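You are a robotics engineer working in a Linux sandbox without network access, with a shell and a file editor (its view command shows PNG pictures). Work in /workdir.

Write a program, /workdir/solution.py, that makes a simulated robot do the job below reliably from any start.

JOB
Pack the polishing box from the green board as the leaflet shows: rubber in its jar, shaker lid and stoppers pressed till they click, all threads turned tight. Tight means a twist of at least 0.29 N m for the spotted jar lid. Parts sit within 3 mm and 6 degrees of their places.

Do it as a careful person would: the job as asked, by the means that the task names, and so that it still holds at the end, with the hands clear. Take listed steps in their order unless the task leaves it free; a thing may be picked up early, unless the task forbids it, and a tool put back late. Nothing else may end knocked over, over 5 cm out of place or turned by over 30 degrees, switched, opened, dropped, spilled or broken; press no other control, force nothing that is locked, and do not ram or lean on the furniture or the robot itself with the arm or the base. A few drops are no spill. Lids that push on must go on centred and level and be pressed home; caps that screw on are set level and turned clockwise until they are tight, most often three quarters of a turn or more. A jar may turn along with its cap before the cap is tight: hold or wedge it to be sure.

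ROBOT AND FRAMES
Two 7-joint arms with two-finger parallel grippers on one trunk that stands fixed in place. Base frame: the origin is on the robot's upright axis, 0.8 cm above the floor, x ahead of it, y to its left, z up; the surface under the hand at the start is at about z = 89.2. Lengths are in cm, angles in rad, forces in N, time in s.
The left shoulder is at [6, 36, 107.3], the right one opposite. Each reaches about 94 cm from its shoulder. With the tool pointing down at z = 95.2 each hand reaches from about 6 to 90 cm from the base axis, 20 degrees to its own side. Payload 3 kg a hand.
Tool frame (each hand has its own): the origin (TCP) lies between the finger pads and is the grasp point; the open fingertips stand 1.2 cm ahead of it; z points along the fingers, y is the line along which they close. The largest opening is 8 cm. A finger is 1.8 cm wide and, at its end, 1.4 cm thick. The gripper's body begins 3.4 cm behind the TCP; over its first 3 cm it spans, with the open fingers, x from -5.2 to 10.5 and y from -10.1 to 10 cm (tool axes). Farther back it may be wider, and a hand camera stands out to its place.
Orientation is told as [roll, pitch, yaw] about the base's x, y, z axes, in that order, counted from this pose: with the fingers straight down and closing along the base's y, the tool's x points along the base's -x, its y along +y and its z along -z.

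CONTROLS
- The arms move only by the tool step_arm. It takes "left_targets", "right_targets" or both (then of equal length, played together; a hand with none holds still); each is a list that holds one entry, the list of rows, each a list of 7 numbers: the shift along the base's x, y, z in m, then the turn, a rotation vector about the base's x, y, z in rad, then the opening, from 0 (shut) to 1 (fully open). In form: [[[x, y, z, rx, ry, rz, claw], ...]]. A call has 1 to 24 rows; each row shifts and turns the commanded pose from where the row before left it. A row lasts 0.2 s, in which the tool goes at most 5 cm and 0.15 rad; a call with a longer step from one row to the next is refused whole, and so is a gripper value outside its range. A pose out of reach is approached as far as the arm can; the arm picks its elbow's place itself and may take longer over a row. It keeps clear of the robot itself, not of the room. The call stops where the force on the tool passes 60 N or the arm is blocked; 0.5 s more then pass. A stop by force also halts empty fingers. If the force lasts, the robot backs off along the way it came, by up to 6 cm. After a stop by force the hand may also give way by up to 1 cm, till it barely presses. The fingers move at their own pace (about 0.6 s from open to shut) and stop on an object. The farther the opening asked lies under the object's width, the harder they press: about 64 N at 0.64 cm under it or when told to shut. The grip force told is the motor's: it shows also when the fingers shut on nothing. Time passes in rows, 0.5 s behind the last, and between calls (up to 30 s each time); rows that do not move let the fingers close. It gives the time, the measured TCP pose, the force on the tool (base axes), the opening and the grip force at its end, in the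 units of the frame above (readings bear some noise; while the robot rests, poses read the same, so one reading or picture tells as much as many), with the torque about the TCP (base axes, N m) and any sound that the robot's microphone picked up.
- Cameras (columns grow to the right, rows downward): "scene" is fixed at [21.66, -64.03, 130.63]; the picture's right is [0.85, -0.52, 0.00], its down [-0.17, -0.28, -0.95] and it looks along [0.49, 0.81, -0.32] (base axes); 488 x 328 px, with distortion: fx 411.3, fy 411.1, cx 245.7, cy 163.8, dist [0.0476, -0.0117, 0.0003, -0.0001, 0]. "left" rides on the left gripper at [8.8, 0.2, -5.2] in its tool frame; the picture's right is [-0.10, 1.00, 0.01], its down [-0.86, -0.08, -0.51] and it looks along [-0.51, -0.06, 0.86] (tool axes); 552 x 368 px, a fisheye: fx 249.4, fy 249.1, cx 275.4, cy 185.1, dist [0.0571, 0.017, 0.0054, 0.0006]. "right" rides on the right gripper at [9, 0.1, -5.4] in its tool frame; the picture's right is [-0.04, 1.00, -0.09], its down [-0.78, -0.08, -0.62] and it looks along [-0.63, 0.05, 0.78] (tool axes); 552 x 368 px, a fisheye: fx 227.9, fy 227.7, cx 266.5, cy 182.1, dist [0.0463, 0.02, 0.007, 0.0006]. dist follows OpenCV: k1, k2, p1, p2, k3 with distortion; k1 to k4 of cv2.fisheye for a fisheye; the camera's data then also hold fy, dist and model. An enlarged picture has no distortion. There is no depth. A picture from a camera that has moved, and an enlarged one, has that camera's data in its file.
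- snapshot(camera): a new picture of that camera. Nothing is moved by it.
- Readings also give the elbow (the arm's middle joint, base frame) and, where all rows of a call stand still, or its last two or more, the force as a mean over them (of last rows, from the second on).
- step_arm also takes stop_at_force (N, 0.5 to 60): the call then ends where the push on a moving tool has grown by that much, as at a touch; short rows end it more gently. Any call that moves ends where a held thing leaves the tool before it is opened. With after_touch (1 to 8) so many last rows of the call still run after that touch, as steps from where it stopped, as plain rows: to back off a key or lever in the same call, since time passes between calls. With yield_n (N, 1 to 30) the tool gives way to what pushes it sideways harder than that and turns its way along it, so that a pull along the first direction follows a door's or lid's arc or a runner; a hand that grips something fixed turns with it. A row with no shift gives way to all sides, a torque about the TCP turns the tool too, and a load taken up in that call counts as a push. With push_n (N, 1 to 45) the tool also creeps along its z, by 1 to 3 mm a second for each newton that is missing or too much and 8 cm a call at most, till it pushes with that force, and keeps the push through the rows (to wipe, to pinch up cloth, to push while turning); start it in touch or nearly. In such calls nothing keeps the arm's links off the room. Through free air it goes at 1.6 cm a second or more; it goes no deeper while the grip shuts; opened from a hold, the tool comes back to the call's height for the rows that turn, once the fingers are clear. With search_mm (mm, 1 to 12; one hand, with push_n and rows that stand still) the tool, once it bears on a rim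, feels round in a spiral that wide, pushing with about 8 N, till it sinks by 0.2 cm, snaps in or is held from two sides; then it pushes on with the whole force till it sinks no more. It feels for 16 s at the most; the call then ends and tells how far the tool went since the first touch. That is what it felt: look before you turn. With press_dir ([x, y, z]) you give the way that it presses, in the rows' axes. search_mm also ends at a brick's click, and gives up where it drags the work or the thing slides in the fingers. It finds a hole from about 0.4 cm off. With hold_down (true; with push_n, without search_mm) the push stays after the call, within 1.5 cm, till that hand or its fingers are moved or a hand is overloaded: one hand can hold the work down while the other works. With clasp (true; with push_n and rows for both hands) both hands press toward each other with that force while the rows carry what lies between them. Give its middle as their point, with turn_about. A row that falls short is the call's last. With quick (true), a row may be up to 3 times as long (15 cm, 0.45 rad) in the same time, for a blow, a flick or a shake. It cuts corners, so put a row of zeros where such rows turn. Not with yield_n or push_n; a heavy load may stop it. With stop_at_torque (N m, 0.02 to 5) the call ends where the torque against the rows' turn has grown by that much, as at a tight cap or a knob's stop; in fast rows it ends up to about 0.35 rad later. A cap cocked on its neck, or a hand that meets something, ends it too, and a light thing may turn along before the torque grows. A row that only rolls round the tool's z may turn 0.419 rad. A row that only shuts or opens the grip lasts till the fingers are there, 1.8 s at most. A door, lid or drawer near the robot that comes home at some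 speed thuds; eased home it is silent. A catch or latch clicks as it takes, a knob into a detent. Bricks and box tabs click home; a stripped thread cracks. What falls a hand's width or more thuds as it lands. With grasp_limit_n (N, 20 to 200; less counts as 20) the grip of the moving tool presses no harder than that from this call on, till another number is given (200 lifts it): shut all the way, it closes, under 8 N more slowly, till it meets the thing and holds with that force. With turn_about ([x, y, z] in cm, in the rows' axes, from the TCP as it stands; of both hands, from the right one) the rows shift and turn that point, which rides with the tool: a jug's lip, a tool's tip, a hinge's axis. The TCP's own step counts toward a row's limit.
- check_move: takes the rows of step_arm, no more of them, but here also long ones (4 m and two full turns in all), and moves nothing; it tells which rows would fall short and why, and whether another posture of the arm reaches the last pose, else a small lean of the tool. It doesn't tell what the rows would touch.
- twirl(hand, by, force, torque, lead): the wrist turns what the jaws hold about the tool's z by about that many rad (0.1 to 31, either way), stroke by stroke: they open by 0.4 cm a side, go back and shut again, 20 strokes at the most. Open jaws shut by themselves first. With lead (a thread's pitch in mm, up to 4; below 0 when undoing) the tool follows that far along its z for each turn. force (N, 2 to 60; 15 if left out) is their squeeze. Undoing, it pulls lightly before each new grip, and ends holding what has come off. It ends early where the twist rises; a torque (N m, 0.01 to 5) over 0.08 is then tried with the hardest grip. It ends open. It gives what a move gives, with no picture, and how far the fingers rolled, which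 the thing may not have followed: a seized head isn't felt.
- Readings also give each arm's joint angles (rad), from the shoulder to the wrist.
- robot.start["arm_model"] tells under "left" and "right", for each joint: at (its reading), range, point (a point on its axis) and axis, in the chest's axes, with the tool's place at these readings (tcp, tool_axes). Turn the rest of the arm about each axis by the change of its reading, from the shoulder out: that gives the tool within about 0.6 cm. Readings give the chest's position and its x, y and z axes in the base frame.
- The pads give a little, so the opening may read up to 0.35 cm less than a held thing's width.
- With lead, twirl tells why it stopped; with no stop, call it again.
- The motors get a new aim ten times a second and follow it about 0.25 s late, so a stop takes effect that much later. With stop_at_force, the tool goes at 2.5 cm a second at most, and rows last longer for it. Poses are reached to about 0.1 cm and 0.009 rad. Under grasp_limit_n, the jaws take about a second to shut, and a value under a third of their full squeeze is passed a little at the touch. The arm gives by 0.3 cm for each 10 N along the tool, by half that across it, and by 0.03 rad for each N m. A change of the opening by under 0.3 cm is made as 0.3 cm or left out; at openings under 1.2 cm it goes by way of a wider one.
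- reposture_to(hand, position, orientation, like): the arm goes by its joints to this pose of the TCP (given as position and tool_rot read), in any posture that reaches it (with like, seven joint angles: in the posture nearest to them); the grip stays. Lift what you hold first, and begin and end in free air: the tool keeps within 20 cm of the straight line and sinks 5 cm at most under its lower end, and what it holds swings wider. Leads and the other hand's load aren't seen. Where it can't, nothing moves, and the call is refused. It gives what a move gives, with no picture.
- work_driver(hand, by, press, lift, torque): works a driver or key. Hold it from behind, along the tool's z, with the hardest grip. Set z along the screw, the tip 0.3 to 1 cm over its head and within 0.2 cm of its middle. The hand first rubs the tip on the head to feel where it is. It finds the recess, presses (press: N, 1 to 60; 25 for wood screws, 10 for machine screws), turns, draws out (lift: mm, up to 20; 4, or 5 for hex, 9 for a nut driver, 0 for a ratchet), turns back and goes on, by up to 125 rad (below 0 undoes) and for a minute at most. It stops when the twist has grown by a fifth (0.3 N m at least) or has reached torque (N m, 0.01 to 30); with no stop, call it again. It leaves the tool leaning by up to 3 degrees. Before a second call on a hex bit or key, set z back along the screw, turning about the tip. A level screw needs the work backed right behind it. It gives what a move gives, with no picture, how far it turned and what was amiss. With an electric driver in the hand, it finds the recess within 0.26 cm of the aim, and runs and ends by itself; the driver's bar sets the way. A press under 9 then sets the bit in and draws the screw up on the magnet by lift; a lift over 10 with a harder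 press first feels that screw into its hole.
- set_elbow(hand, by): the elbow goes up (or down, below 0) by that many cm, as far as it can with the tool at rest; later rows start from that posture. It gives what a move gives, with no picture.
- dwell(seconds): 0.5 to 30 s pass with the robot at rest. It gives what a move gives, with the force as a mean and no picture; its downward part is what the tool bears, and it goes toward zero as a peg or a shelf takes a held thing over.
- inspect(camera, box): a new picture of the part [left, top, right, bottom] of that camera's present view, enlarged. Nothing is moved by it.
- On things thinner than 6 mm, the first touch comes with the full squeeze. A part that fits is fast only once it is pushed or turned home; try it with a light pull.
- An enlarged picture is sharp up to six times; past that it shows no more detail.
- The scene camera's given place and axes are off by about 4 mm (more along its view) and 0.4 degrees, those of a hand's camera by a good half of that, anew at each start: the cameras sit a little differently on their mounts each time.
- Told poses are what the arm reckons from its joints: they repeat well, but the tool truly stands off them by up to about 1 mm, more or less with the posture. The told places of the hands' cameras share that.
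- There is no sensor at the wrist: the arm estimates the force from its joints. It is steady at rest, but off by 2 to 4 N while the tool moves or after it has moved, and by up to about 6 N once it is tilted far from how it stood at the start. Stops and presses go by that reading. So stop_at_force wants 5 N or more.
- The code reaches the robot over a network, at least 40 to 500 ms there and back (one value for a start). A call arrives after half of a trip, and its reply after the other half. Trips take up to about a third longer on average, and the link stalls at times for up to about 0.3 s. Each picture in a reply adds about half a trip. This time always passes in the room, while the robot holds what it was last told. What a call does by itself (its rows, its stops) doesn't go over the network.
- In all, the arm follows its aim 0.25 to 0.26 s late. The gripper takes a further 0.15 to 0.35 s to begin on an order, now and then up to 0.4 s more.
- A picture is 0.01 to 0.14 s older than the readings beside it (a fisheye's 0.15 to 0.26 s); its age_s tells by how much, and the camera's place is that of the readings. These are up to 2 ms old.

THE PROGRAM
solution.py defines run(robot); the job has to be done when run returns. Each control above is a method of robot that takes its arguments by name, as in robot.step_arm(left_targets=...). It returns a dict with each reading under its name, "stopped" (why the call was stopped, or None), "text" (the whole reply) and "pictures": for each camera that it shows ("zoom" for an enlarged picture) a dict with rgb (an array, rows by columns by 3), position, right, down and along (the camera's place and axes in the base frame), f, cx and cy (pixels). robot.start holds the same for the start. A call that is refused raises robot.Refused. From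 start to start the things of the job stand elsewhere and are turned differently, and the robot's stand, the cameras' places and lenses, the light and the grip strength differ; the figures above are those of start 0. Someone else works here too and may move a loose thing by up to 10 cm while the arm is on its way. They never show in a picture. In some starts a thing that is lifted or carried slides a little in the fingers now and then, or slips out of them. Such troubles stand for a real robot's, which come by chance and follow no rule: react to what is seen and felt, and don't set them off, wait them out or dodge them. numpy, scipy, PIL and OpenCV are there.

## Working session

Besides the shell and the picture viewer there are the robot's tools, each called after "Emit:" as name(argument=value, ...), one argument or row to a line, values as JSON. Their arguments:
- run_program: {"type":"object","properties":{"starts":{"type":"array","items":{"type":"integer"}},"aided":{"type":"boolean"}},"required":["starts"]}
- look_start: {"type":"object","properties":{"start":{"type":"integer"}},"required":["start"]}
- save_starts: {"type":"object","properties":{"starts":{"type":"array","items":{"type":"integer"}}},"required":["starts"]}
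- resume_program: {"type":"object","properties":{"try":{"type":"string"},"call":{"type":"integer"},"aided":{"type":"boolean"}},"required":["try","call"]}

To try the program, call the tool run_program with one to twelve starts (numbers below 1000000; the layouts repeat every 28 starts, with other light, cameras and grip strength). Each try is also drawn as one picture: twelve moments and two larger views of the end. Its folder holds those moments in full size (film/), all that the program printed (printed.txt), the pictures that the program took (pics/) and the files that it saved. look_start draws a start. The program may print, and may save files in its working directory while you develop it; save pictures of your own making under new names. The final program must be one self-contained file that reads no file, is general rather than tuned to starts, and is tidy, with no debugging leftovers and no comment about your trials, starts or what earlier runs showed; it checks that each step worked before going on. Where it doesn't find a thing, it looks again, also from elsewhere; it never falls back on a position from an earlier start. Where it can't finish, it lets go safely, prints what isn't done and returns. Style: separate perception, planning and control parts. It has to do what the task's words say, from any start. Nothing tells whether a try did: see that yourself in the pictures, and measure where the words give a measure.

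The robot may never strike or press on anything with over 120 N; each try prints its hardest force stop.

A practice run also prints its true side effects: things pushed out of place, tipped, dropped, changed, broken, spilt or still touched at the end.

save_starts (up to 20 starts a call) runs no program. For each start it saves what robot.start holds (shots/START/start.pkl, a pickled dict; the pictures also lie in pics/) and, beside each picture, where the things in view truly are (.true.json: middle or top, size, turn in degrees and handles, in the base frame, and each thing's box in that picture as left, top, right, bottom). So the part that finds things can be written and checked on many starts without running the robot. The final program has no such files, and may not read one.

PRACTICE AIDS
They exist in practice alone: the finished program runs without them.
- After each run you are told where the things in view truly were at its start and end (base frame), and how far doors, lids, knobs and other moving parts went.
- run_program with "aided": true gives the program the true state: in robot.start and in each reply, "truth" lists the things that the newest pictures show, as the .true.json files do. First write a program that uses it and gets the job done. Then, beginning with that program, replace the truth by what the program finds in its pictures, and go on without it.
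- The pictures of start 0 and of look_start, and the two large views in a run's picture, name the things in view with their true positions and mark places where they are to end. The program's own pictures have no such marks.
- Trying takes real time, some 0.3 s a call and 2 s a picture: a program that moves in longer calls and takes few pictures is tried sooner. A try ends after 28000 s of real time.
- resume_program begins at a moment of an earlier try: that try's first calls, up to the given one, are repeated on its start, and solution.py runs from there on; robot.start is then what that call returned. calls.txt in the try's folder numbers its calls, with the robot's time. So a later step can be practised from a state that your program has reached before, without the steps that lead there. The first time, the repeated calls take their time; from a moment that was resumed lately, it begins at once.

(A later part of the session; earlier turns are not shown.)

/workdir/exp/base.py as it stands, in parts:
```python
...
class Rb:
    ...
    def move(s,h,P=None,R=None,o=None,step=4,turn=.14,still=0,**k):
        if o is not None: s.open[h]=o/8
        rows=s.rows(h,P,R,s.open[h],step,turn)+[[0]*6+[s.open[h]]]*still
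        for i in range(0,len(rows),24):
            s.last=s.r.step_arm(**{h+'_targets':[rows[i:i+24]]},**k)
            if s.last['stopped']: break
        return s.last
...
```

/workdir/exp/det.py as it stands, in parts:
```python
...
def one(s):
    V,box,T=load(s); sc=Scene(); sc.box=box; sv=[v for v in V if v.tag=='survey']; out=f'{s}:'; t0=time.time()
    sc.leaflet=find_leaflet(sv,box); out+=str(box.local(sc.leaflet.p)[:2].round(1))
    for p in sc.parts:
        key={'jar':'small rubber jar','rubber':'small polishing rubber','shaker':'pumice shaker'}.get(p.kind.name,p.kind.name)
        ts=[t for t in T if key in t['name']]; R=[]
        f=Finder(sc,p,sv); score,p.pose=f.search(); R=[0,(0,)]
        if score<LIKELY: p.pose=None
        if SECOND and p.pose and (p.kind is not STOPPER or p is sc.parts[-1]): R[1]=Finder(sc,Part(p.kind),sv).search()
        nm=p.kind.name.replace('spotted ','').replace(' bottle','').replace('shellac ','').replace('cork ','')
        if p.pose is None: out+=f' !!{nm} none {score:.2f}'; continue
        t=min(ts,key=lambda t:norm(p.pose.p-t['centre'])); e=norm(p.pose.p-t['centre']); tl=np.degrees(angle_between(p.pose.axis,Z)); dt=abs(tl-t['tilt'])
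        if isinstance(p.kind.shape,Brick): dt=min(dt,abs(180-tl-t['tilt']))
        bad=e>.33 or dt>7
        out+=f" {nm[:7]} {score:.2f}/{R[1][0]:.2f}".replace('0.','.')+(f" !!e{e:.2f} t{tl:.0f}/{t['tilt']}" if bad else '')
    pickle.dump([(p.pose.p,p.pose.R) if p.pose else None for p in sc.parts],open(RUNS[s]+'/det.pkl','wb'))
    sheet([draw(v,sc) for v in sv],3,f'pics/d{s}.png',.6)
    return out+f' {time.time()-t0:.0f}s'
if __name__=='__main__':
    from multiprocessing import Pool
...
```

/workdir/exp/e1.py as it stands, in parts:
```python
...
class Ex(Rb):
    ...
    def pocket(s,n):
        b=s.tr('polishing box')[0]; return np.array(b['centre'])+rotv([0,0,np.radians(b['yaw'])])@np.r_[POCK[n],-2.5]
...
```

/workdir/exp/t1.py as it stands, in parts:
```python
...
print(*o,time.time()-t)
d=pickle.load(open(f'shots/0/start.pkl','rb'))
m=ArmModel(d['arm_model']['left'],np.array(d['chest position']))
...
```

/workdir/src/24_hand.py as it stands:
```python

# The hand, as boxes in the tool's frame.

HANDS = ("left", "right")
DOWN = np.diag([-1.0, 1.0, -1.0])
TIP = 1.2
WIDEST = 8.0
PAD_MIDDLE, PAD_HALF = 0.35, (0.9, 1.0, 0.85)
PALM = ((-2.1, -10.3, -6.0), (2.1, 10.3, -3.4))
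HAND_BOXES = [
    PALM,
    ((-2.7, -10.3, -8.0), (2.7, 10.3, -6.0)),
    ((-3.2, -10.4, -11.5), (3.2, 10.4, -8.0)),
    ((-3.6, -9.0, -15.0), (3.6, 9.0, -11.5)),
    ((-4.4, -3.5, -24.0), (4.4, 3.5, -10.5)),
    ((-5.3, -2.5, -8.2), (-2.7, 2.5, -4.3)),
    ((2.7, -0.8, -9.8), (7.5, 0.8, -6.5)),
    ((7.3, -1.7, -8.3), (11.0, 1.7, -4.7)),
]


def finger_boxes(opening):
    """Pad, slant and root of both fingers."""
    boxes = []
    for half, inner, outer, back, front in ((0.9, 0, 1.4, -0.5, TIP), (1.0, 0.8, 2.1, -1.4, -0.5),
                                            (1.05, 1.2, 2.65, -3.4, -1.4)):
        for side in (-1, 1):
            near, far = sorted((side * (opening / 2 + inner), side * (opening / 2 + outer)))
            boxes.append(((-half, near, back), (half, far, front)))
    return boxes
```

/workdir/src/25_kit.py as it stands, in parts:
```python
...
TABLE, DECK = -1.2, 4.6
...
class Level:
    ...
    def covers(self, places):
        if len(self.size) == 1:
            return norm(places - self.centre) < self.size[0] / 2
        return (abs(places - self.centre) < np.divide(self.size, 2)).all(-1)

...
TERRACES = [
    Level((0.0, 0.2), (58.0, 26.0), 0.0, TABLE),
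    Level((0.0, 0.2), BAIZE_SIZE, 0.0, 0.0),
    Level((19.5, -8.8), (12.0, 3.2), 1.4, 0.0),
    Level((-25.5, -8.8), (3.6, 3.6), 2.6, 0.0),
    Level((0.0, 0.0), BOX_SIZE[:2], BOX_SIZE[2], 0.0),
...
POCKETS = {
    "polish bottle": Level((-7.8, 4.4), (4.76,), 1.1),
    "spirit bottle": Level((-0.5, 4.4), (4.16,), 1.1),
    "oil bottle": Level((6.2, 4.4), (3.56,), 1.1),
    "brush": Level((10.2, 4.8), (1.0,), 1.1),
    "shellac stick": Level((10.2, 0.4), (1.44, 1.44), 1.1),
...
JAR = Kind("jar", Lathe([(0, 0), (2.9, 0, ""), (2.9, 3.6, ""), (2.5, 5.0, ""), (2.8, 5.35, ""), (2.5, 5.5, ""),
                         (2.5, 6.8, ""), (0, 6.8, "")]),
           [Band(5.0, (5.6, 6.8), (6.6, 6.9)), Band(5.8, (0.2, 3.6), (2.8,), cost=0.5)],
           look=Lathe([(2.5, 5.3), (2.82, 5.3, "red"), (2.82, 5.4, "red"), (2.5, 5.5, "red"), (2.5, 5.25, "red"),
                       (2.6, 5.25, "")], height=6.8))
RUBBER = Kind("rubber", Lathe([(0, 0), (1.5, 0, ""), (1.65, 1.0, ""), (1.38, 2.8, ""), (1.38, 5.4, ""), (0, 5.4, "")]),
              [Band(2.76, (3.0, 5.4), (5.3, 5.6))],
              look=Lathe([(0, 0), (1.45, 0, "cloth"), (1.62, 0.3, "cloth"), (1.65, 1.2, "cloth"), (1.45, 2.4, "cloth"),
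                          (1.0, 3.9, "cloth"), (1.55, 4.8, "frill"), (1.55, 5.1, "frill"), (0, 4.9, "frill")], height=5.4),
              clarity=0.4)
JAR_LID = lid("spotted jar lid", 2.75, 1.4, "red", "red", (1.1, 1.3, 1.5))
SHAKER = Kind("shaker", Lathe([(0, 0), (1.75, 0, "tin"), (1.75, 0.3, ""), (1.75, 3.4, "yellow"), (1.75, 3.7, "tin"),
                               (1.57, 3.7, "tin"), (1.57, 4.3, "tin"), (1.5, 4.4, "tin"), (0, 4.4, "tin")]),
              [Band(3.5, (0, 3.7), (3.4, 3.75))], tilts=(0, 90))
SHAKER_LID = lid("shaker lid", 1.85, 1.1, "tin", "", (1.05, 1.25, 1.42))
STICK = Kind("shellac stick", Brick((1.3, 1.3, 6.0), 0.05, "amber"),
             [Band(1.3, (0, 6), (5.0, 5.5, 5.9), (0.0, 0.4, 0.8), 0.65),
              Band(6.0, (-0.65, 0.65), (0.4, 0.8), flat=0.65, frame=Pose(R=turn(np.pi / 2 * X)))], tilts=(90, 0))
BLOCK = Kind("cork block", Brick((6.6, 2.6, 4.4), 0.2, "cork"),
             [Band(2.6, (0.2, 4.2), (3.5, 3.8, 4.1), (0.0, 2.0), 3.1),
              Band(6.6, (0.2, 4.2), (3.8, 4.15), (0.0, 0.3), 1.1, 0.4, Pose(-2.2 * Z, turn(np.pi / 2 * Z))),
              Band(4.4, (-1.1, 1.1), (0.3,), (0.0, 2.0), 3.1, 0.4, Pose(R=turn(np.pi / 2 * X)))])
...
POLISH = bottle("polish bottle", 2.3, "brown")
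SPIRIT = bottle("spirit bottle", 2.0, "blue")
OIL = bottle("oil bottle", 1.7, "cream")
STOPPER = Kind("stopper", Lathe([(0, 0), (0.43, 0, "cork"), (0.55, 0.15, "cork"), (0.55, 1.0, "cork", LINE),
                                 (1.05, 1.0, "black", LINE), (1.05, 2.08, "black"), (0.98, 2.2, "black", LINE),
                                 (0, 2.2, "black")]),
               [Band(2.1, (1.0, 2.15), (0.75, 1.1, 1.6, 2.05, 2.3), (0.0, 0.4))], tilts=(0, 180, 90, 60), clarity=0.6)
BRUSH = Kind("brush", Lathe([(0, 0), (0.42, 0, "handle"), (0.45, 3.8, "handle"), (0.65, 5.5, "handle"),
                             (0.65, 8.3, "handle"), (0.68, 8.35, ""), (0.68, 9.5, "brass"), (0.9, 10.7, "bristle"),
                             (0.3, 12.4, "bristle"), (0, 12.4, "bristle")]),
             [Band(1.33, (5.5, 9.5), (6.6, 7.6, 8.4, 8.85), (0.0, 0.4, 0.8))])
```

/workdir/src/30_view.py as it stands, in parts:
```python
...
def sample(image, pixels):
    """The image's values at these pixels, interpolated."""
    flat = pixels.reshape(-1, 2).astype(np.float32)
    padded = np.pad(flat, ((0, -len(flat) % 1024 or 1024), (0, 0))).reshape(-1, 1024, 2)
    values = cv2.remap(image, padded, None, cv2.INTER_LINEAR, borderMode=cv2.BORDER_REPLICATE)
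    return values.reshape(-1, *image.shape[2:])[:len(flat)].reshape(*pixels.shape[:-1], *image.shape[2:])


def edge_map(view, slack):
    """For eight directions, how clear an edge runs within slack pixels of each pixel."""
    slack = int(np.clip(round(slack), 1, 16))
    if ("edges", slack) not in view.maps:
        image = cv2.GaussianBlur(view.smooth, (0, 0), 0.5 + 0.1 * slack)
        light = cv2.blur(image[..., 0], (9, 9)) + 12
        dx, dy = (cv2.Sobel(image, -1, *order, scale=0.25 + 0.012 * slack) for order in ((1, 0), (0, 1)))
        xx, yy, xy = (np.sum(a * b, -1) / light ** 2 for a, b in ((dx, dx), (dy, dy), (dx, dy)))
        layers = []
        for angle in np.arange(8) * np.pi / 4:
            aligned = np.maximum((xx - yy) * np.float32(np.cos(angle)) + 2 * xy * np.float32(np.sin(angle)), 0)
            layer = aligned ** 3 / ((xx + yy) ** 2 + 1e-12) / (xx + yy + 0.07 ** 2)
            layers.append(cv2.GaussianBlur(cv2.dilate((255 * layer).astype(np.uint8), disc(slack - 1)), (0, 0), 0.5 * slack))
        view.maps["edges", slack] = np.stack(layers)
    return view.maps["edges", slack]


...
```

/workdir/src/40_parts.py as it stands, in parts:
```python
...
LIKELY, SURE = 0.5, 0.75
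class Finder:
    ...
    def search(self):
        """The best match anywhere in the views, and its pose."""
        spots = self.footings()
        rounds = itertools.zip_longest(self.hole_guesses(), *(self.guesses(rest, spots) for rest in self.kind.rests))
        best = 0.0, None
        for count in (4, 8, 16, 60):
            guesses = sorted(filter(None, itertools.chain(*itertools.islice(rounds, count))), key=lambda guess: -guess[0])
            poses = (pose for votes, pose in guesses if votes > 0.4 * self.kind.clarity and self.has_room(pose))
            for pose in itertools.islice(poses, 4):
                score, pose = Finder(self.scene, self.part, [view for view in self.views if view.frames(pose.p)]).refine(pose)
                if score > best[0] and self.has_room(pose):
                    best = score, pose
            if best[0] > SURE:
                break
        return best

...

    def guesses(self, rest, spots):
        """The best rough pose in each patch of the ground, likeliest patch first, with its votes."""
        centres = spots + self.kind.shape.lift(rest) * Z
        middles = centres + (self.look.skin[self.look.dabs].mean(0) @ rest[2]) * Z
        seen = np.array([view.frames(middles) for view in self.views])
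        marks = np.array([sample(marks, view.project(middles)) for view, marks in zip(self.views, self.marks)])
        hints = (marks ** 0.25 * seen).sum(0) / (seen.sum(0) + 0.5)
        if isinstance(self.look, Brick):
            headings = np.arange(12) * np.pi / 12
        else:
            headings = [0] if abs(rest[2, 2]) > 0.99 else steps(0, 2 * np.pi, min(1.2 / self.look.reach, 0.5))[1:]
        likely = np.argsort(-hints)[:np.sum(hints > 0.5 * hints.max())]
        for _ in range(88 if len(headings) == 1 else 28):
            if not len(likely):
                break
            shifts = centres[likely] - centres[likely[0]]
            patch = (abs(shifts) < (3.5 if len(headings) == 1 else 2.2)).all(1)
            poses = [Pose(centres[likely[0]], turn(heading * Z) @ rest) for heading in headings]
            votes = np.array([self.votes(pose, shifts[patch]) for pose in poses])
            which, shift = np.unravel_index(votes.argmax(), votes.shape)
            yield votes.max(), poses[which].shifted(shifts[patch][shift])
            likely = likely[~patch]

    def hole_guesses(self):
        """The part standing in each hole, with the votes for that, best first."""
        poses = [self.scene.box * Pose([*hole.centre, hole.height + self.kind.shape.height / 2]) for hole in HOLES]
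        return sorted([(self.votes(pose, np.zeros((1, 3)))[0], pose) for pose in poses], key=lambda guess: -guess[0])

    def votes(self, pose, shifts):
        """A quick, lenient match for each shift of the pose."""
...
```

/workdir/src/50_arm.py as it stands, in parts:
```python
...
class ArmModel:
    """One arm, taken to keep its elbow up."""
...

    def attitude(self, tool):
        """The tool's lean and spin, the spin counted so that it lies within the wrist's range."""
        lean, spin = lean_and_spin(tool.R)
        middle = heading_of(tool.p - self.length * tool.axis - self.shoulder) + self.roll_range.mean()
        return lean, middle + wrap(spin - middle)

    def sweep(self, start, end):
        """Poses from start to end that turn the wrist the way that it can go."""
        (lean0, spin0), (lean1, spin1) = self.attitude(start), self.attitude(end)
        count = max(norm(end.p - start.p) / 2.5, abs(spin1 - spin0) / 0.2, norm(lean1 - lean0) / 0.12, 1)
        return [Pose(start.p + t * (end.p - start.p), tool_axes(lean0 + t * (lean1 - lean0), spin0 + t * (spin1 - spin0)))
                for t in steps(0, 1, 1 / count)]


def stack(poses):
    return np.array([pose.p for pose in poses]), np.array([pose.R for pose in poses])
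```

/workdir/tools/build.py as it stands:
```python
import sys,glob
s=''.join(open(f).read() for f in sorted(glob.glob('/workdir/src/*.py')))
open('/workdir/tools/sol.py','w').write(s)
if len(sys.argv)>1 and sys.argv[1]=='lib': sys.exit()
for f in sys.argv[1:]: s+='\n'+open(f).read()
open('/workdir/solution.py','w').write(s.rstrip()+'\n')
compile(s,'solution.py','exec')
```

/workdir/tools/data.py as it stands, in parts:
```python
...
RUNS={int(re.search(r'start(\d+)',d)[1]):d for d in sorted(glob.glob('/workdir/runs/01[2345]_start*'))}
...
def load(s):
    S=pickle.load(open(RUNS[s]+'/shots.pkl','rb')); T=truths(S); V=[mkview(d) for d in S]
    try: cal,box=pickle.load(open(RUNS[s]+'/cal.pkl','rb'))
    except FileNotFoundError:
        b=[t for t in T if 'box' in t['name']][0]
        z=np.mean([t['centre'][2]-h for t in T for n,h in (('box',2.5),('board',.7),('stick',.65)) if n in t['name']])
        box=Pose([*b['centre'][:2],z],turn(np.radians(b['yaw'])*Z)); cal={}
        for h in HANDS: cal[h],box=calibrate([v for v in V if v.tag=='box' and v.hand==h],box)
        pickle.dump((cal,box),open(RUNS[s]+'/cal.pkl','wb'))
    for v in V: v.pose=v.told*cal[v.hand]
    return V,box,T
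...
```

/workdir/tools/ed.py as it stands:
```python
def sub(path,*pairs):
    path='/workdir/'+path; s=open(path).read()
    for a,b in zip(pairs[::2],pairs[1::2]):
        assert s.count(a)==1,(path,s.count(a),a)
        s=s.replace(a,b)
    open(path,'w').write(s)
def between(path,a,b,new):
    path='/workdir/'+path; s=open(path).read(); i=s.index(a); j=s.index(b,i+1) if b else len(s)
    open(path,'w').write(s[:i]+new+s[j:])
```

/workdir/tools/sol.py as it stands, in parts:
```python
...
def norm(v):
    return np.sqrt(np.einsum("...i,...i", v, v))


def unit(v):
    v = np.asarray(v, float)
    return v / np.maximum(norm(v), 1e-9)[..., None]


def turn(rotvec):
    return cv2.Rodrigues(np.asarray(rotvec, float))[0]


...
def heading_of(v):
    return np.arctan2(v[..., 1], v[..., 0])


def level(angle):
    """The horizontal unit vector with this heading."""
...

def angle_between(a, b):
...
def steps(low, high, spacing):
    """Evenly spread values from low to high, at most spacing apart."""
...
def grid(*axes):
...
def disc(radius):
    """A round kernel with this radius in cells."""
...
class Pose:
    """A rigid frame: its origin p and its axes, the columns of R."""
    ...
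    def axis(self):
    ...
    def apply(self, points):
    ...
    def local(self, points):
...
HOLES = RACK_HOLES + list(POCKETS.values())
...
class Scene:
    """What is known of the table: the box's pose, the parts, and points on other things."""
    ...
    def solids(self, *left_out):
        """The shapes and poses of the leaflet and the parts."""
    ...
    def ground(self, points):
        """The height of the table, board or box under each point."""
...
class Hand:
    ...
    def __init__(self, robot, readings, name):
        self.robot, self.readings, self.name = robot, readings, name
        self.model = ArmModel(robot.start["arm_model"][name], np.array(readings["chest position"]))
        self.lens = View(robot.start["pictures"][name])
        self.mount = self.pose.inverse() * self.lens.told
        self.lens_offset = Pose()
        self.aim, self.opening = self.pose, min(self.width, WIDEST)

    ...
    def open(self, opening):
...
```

```bash
cd /workdir && python3 - <<'E'
import sys; sys.path.insert(0,'/workdir/tools')
from ed import *
sub('src/40_parts.py','''        rounds = itertools.zip_longest(self.hole_guesses(), *(self.guesses(rest, spots) for rest in self.kind.rests))
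        best = 0.0, None
        for count in (4, 8, 16, 60):
            guesses = sorted(filter(None, itertools.chain(*itertools.islice(rounds, count))), key=lambda guess: -guess[0])
''','''        sources = [(self.hole_guesses(), len(HOLES))]
        sources += [(self.guesses(rest, spots), 4 if len(self.headings(rest)) == 1 else 1) for rest in self.kind.rests]
        best = 0.0, None
        for count, enough in ((2, 0.8), (4, 0.75), (8, 0.65), (16, 0)):
            guesses = [guess for source, share in sources for guess in itertools.islice(source, count * share)]
            guesses.sort(key=lambda guess: -guess[0])
''','''                    best = score, pose
            if best[0] > SURE:
''','''                    best = score, pose
            if best[0] > enough:
''','''        if isinstance(self.look, Brick):
            headings = np.arange(12) * np.pi / 12
        else:
            headings = [0] if abs(rest[2, 2]) > 0.99 else steps(0, 2 * np.pi, min(1.2 / self.look.reach, 0.5))[1:]
''','''        headings = self.headings(rest)
''','''        for _ in range(88 if len(headings) == 1 else 28):
            if not len(likely):
                break
''','''        while len(likely):
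''','''    def guesses(self''','''    def headings(self, rest):
        """The headings worth trying for the part when it rests so."""
        if isinstance(self.look, Brick):
            return np.arange(12) * np.pi / 12
        return [0] if abs(rest[2, 2]) > 0.99 else steps(0, 2 * np.pi, min(1.2 / self.look.reach, 0.5))[1:]

    def guesses(self''','''with the votes for that, best first."""
        poses = [self.scene.box * Pose([*hole.centre, hole.height + self.kind.shape.height / 2]) for hole in HOLES]
        return sorted([(self.votes(pose, np.zeros((1, 3)))[0], pose) for pose in poses], key=lambda guess: -guess[0])
''','''with the votes for that."""
        for hole in HOLES:
            pose = self.scene.box * Pose([*hole.centre, hole.height + self.kind.shape.height / 2])
            yield self.votes(pose, np.zeros((1, 3)))[0], pose
''','if votes > 0.4 * self.kind.clarity and','if votes > max(0.35 * self.kind.clarity, 0.7 * guesses[0][0]) and')
between('src/30_view.py','    flat = pixels.reshape','\n\ndef edge_map','''    count = pixels.size // 2
    padded = np.zeros((count // 256 + 1, 256, 2), np.float32)
    padded.reshape(-1, 2)[:count] = pixels.reshape(-1, 2)
    values = cv2.remap(image, padded, None, cv2.INTER_LINEAR, borderMode=cv2.BORDER_REPLICATE)
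    return values.reshape(-1, *image.shape[2:])[:count].reshape(*pixels.shape[:-1], *image.shape[2:])
''')
E
python3 tools/build.py lib; export OMP_NUM_THREADS=1 OPENBLAS_NUM_THREADS=1; (SECOND=1 python3 exp/det.py | sed -E 's/(spirit|oil|polish|jar lid|block|stick|shaker|jar|brush|rubber|stopper) +([0-9.])/\2/g' > /tmp/det.txt 2>&1 &) ; sleep 1
```

```text
(no output)
```

```bash
cd /workdir && python3 - <<'E'
import sys; sys.path.insert(0,'/workdir/tools')
from ed import *
open('/workdir/src/24_hand.py','a').write('''

def cloud_of(boxes, spacing):
    """Points on the faces of the boxes."""
    clouds = []
    for low, high in boxes:
        points = grid(*[steps(a, b, spacing) for a, b in zip(low, high)])
        clouds.append(points[(np.isclose(points, low) | np.isclose(points, high)).any(1)])
    return np.vstack(clouds)


@cache
def finger_cloud(opening):
    boxes = finger_boxes(opening)
    return np.vstack([cloud_of(boxes[:2], 0.3), cloud_of(boxes[2:], 0.55)])


BODY_CLOUD = np.vstack([cloud_of([box], 0.8 if box[1][2] > -7 else 1.5) for box in HAND_BOXES])
''')
sub('src/50_arm.py','''    def attitude(self''','''    def drawn_in(self, p, R, spare):
        """The tool places, each moved toward the shoulder till so much reach is left."""
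        for _ in range(3):
            postures = self.postures(p, R)
            p = p - np.maximum(spare - postures.spare, 0)[:, None] * level(heading_of(postures.wrist - self.shoulder))
        return p

    def cloud(self, p, R):
        """Points on the underside of wrist and forearm, for each tool pose."""
        postures = self.postures(p, R)
        flange, forearm = p - self.length * R[:, :, 2], postures.elbow - postures.wrist
        centres = [flange - 3 * R[:, :, 2], (flange + postures.wrist) / 2]
        centres += [postures.wrist + share * forearm for share in (0, 0.15, 0.3, 0.5)]
        around = np.vstack([level(np.arange(8) * np.pi / 4), unit(level(np.arange(6) * np.pi / 3) - Z), -Z])
        return np.concatenate([centre[:, None] + 5.0 * around for centre in centres], 1)

    def attitude(self''')
E
cat > src/55_relief.py <<'E'


class Relief:
    """A map of the heights of all that is on the table, but for the parts left out."""

    CELL, HALF = 0.125, np.array([72.0, 44.0])

    def __init__(self, scene, *left_out):
        self.frame = scene.box
        self.size = (2 * self.HALF / self.CELL).astype(int)
        self.heights = np.full(self.size, TABLE, np.float32)
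        self.add(scene.clutter)
        self.heights = cv2.dilate(self.heights, disc(0.8 / self.CELL))
        for area in TERRACES:
            low, high = (np.round((area.centre + side * np.array(area.size) + self.HALF) / self.CELL).astype(int)
                         for side in (-0.5, 0.5))
            self.heights[low[0]:high[0], low[1]:high[1]] = area.height
        for shape, pose in scene.solids(*left_out):
            self.add(pose.apply(shape.skin))
        self.widened = {}

    def cells(self, x, y):
        rows, columns = (((v + np.float32(half)) / np.float32(self.CELL)).astype(np.int32).clip(0, size - 1)
                         for v, half, size in zip((x, y), self.HALF, self.size))
        return rows * self.size[1] + columns

    def add(self, points):
        x, y, z = self.frame.local(points).T
        np.maximum.at(self.heights.reshape(-1), self.cells(x, y), z.astype(np.float32))

    def around(self, cells, margin):
        """The greatest height within the margin of each cell."""
        if margin not in self.widened:
            self.widened[margin] = cv2.dilate(self.heights, disc(margin / self.CELL)).reshape(-1)
        return self.widened[margin][cells]

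    def depth(self, points, margin):
        """How far each point lies below the highest thing within the margin."""
        x, y, z = np.moveaxis(self.frame.local(points), -1, 0)
        return self.around(self.cells(x, y), margin) - z

    def sinkage(self, p, R, cloud, *margins):
        """For each margin and pose, the depth of the cloud's deepest point."""
        axes, places = (self.frame.R.T @ R).astype(np.float32), self.frame.local(p).astype(np.float32)
        x, y, z = (axes[:, k] @ cloud.T.astype(np.float32) + places[:, k, None] for k in range(3))
        cells = self.cells(x, y)
        return [(self.around(cells, margin) - z).max(1) for margin in margins]

    def finger_rise(self, p, R, opening):
        """How far the tool has to rise for the fingers to be free."""
        return np.maximum(self.sinkage(p, R, finger_cloud(opening), 0.125)[0] + 0.12, 0)

    def crowding(self, arm, p, R, opening):
        """How tight each tool pose is: 0 in the open, infinite if the hand would touch something."""
        touch, close, near = self.sinkage(p, R, finger_cloud(opening), 0.125, 0.4, 0.9)
        cost = np.where(touch > -0.1, np.inf, 0.6 * (close > -0.1) + 0.2 * (near > -0.1))
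        free = np.isfinite(cost)
        touch, close, near = self.sinkage(p[free], R[free], BODY_CLOUD, 0.4, 0.9, 1.8)
        blocked = (touch > -0.3) | (self.depth(arm.cloud(p[free], R[free]), 1.8).max(1) > -0.5)
        cost[free] += np.where(blocked, np.inf, 0.8 * (close > -0.7) + 0.3 * (near > -1.2))
        return cost
E
cat > src/58_plan.py <<'E'


GAP = 0.3


@dataclass
class Seat:
    """Where a part is to be put down.

    It goes straight down by depth to get there, and may be let go as much as short above it.
    """
    pose: Pose
    depth: float = 0.0
    short: float = 0.0


@dataclass
class Move:
    """One carry: the hand takes the part with this grasp and puts it in the seat."""
    hand: str
    part: Part
    grasp: Grasp
    seat: Seat
    pick: Pose
    place: Pose
    cost: float


@dataclass
class Options:
    """Tool poses for each grasp (rows) and each symmetric twin of a part's pose (columns)."""
    p: np.ndarray
    R: np.ndarray
    cost: np.ndarray

    def best(self, row):
        column = self.cost[row].argmin()
        return Pose(self.p[row, column], self.R[row, column])


class Planner:
    """Works out how to carry one part through the scene as it is now."""

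    RESTING_COST = 1.0

    def __init__(self, scene, arms, part, *ignored):
        self.scene, self.arms, self.part = scene, arms, part
        self.relief = Relief(scene, part, *ignored)

    def rate(self, arm, p, R, opening, lift):
        """The cost of going down to each tool pose from lift above it."""
        cost = np.maximum(arm.postures(p, R).cost, arm.postures(p + lift * Z, R).cost) + 0.8 * angle_between(R[:, :, 2], -Z) ** 2
        for batch in np.array_split(np.flatnonzero(np.isfinite(cost)), len(p) // 300 + 1):
            cost[batch] += self.relief.crowding(arm, p[batch], R[batch], opening)
        return cost

    def options(self, hand, seat, grasps, wanted=True):
        """The ways to hold the part in the seat with each of the wanted grasps."""
        twins = seat.pose.R @ self.part.kind.shape.symmetries
        offsets, axes = stack([grasp.tool for grasp in grasps])
        p, R = seat.pose.p + np.einsum("sij,gj->gsi", twins, offsets), twins @ axes[:, None]
        cost, widths = np.full(p.shape[:2], np.inf), np.array([grasp.width for grasp in grasps])
        for width in set(widths):
            these = ((widths == width) & wanted)[:, None] & (R[..., 2, 2] < -0.3) & (abs(R[..., 2, 1]) < 0.6)
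            opening = min(width + 2 * GAP, WIDEST)
            if seat.short:
                p[these, 2] += np.minimum(self.relief.finger_rise(p[these], R[these], opening), seat.short)
            rise = p[these, 2] - seat.pose.p[2] - np.einsum("sj,gj->gs", twins[:, 2], offsets)[these]
            lift = np.maximum(seat.depth - rise, 0)[:, None] + 0.5
            cost[these] = self.rate(self.arms[hand], p[these], R[these], opening, lift) + rise
        return Options(p, R, cost)

    def seat_at(self, pose):
        """The seat of the part when it rests at this pose."""
        shape = self.part.kind.shape
        if isinstance(shape, Lathe) and abs(pose.axis[2]) < 0.999:
            across = unit(np.cross(Z, pose.axis))
            pose = Pose(pose.p, np.c_[np.cross(across, pose.axis), across, pose.axis])
        place = self.scene.box.local(pose.p - shape.lift(pose.R) * Z)
        return Seat(pose, max([0] + [hole.rim - place[2] for hole in HOLES if hole.covers(place[:2])]))

    @cached_property
    def picks(self):
        return {hand: self.options(hand, self.seat_at(self.part.pose), self.part.kind.grasps) for hand in self.arms}

    def carry(self, picks, seat, places=None):
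        """The cheapest move from one of the picks to the seat, or None."""
        moves, grasps = [], self.part.kind.grasps
        for hand, pick in picks.items():
            place = places[hand] if places else self.options(hand, seat, grasps, np.isfinite(pick.cost).any(1))
            costs = pick.cost.min(1) + place.cost.min(1) + [grasp.cost for grasp in grasps]
            row = costs.argmin()
            if np.isfinite(costs[row]):
                moves.append(Move(hand, self.part, grasps[row], seat, pick.best(row), place.best(row), costs[row]))
        return min(moves, key=lambda move: move.cost, default=None)

    def resting_places(self, away_from=None):
        """Seats for the part on the roomiest bare spots of the board."""
        shape = self.part.kind.shape
        room = cv2.distanceTransform((self.relief.heights <= 0).astype(np.uint8), cv2.DIST_L2, 5).reshape(-1) * Relief.CELL
        places = grid(steps(-25, 25, 1), steps(-9, 9, 1), [0])
        room, spots = room[self.relief.cells(*places.T[:2])], self.scene.box.apply(places)
        if away_from is not None:
            room[norm(spots - away_from) < 14] = 0
        for _ in range(3):
            spot = spots[room.argmax()]
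            for rest in self.part.kind.rests:
                upright = isinstance(shape, Lathe) and abs(rest[2, 2]) > 0.99
                if rest[2, 2] < -0.5 or 0.1 < rest[2, 2] < 0.9 or (upright and self.part.kind is BRUSH):
                    continue
                for heading in [0] if upright else np.arange(12 if isinstance(shape, Lathe) else 6) * np.pi / 6:
                    pose = Pose(spot + shape.lift(rest) * Z, turn(heading * Z) @ rest)
                    skin = pose.apply(shape.skin[::7])
                    if self.relief.depth(skin, 0.9).max() < 0.05 and np.ptp(self.scene.ground(skin)) < 0.05:
                        yield self.seat_at(pose)
            room[norm(spots - spot) < 7] = 0

    def next_move(self, seat, good=3.5):
        """The move to the seat or, where that is awkward, to a resting place on the way; else None."""
        if not any(np.isfinite(pick.cost).any() for pick in self.picks.values()):
            return None
        grasps = self.part.kind.grasps
        places = {hand: self.options(hand, seat, grasps) for hand in self.arms}
        best = self.carry(self.picks, seat, places)
        least = best.cost if best else np.inf
        for stop in self.resting_places() if least > good else []:
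            first = self.carry(self.picks, stop)
            if first and first.cost + self.RESTING_COST < least:
                picks = {hand: self.options(hand, stop, grasps, np.isfinite(places[hand].cost).any(1)) for hand in self.arms}
                second = self.carry(picks, seat, places)
                if second and first.cost + second.cost + self.RESTING_COST < least:
                    best, least = first, first.cost + second.cost + self.RESTING_COST
        return best


def route(arm, relief, start, end, cloud):
    """Tool poses that lead from start up, over everything in the way, and down to end."""
    straight, R = stack(arm.sweep(start, end))
    spare = min(1.0, *arm.postures(straight, R).spare[[0, -1]])
    p = arm.drawn_in(straight, R, spare)
    for _ in range(3):
        depth = np.maximum(relief.sinkage(p, R, cloud, 1.8)[0], relief.depth(arm.cloud(p, R), 1.8).max(1))
        heights = ndimage.maximum_filter1d(p[:, 2] + np.maximum(depth + 1.3, 0), 3 if _ == 0 else 1)
        heights = np.minimum(np.maximum.accumulate(heights), np.maximum.accumulate(heights[::-1])[::-1])
        p = arm.drawn_in(np.c_[straight[:, :2], heights], R, spare)
    return (climb(arm, start, p[0, 2] - start.p[2], spare), [Pose(*pair) for pair in zip(p, R)][1:],
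            climb(arm, end, p[-1, 2] - end.p[2], spare)[-2::-1] + [end])


def climb(arm, start, rise, spare=0.3):
    """Tool poses that lead straight up, but for giving way to the arm's reach."""
    p = start.p + steps(0, rise, 1.5)[1:, None] * Z
    return [Pose(place, start.R) for place in arm.drawn_in(p, np.tile(start.R, (len(p), 1, 1)), spare)]
E
cat >> src/25_kit.py <<'E'


@dataclass(eq=False)
class Step:
    """One step of the leaflet: a part goes into a pocket, or onto the part that stands there.

    foot is the height of the part's foot above the pocket's floor, depth how far it slides
    in, and short how far above its place it may be let go.
    """
    kind: Kind
    host: Kind = None
    foot: float = 0.0
    depth: float = None
    short: float = 0.0
    finish: str = None

    def __post_init__(self):
        self.pocket = POCKETS[(self.host or self.kind).name]
        self.depth = self.depth or DECK - self.pocket.height
        self.name = self.kind.name + (f" of the {self.host.name}" if self.kind is STOPPER else "")
        self.place = Pose([*self.pocket.centre, self.pocket.height + self.foot + self.kind.shape.height / 2])


STEPS = [
    [Step(JAR)],
    [Step(RUBBER, JAR, 0.33, 6.5, 2.6)],
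    [Step(JAR_LID, JAR, 6.0, 0.8, finish="screw")],
    [Step(SHAKER)],
    [Step(SHAKER_LID, SHAKER, 3.7, 0.7, 0.2, "press")],
    [Step(STICK), Step(BLOCK)],
    [Step(kind) for kind in (POLISH, SPIRIT, OIL)],
    [Step(STOPPER, kind, 8.8, 1.0, 0.4, "press") for kind in (POLISH, SPIRIT, OIL)],
    [Step(BRUSH)],
]
E
cat > exp/plan.py <<'E'
import sys,time; sys.path.insert(0,'tools')
from data import *
cv2.setNumThreads(1)
st=pickle.load(open('shots/0/start.pkl','rb')); ARMS={h:ArmModel(st['arm_model'][h],np.array(st['chest position'])) for h in HANDS}
def scene(s):
    cal,box=pickle.load(open(RUNS[s]+'/cal.pkl','rb')); sc=Scene(); sc.box=box; sc.leaflet=box*Pose([0,23.7,12.05])
    for p,d in zip(sc.parts,pickle.load(open(RUNS[s]+'/det.pkl','rb'))): p.pose=Pose(*d) if d else None
    c=grid(steps(-1,1,.1),steps(-1,1,.1),[0]); c=c[norm(c)<1]
    sc.clutter=box.apply(np.vstack([c*[3,2.5,0]+[-39.3,7,5],c*6.5+[-53.8,4.7,2.1],c*3+[-54.5,17,14]]))
    return sc
ln=lambda P:int(np.degrees(angle_between(P.axis,-Z))+.5)*(1 if P.R[2,0]>=0 else -1)
def one(s):
    sc=scene(s); out=f'{s}:'; t0=time.time()
    for step in itertools.chain(*STEPS):
        p=[p for p in sc.parts if p.kind is step.kind and not p.packed][0]; seat=Seat(sc.box*step.place,step.depth,step.short); o=''; hard=False
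        for k in range(3):
            if p.pose is None: break
            m=Planner(sc,ARMS,p).next_move(seat)
            if m is None: o+=' NONE'; hard=True; break
            o+=f' {m.hand[0]}{ln(m.pick)},{ln(m.place)}:{m.cost:.1f}'; p.pose=m.seat.pose; hard|=m.cost>3.5 or k>0
            if m.seat is seat: break
        if hard or ALL: out+=' |'+step.kind.name.replace(' bottle','').replace('spotted ','').replace('shellac ','').replace('cork ','')+o
        p.pose=seat.pose; p.packed=True
    return out+f' {time.time()-t0:.0f}s'
ALL=len(sys.argv)>1
if __name__=='__main__':
    t0=time.time(); print({p.kind.name:len(p.kind.grasps) for p in Scene().parts},time.time()-t0)
    from multiprocessing import Pool
    with Pool(2) as P:
        for o in P.imap(one,[int(a) for a in sys.argv[1:]] or sorted(RUNS)): print(o,flush=True)
E
sleep 420; cat /tmp/det.txt
```

```text
(no output)
```

```bash
cd /workdir && ls && wc -l src/*.py && ps aux | grep det.py | head; cat /tmp/det.txt | head -80
```

```text
exp
pics
runs
shots
solution.py
src
start0
tools
   15 src/00_head.py
   98 src/10_geometry.py
  181 src/20_shapes.py
   49 src/24_hand.py
  203 src/25_kit.py
   45 src/28_scene.py
  127 src/30_view.py
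  109 src/35_box.py
  231 src/40_parts.py
   96 src/50_arm.py
   61 src/55_relief.py
  153 src/58_plan.py
   98 src/70_hand.py
 1466 total
agent     3300  0.0  0.0   4320  2684 ?        S    04:16   0:00 grep det.py
```

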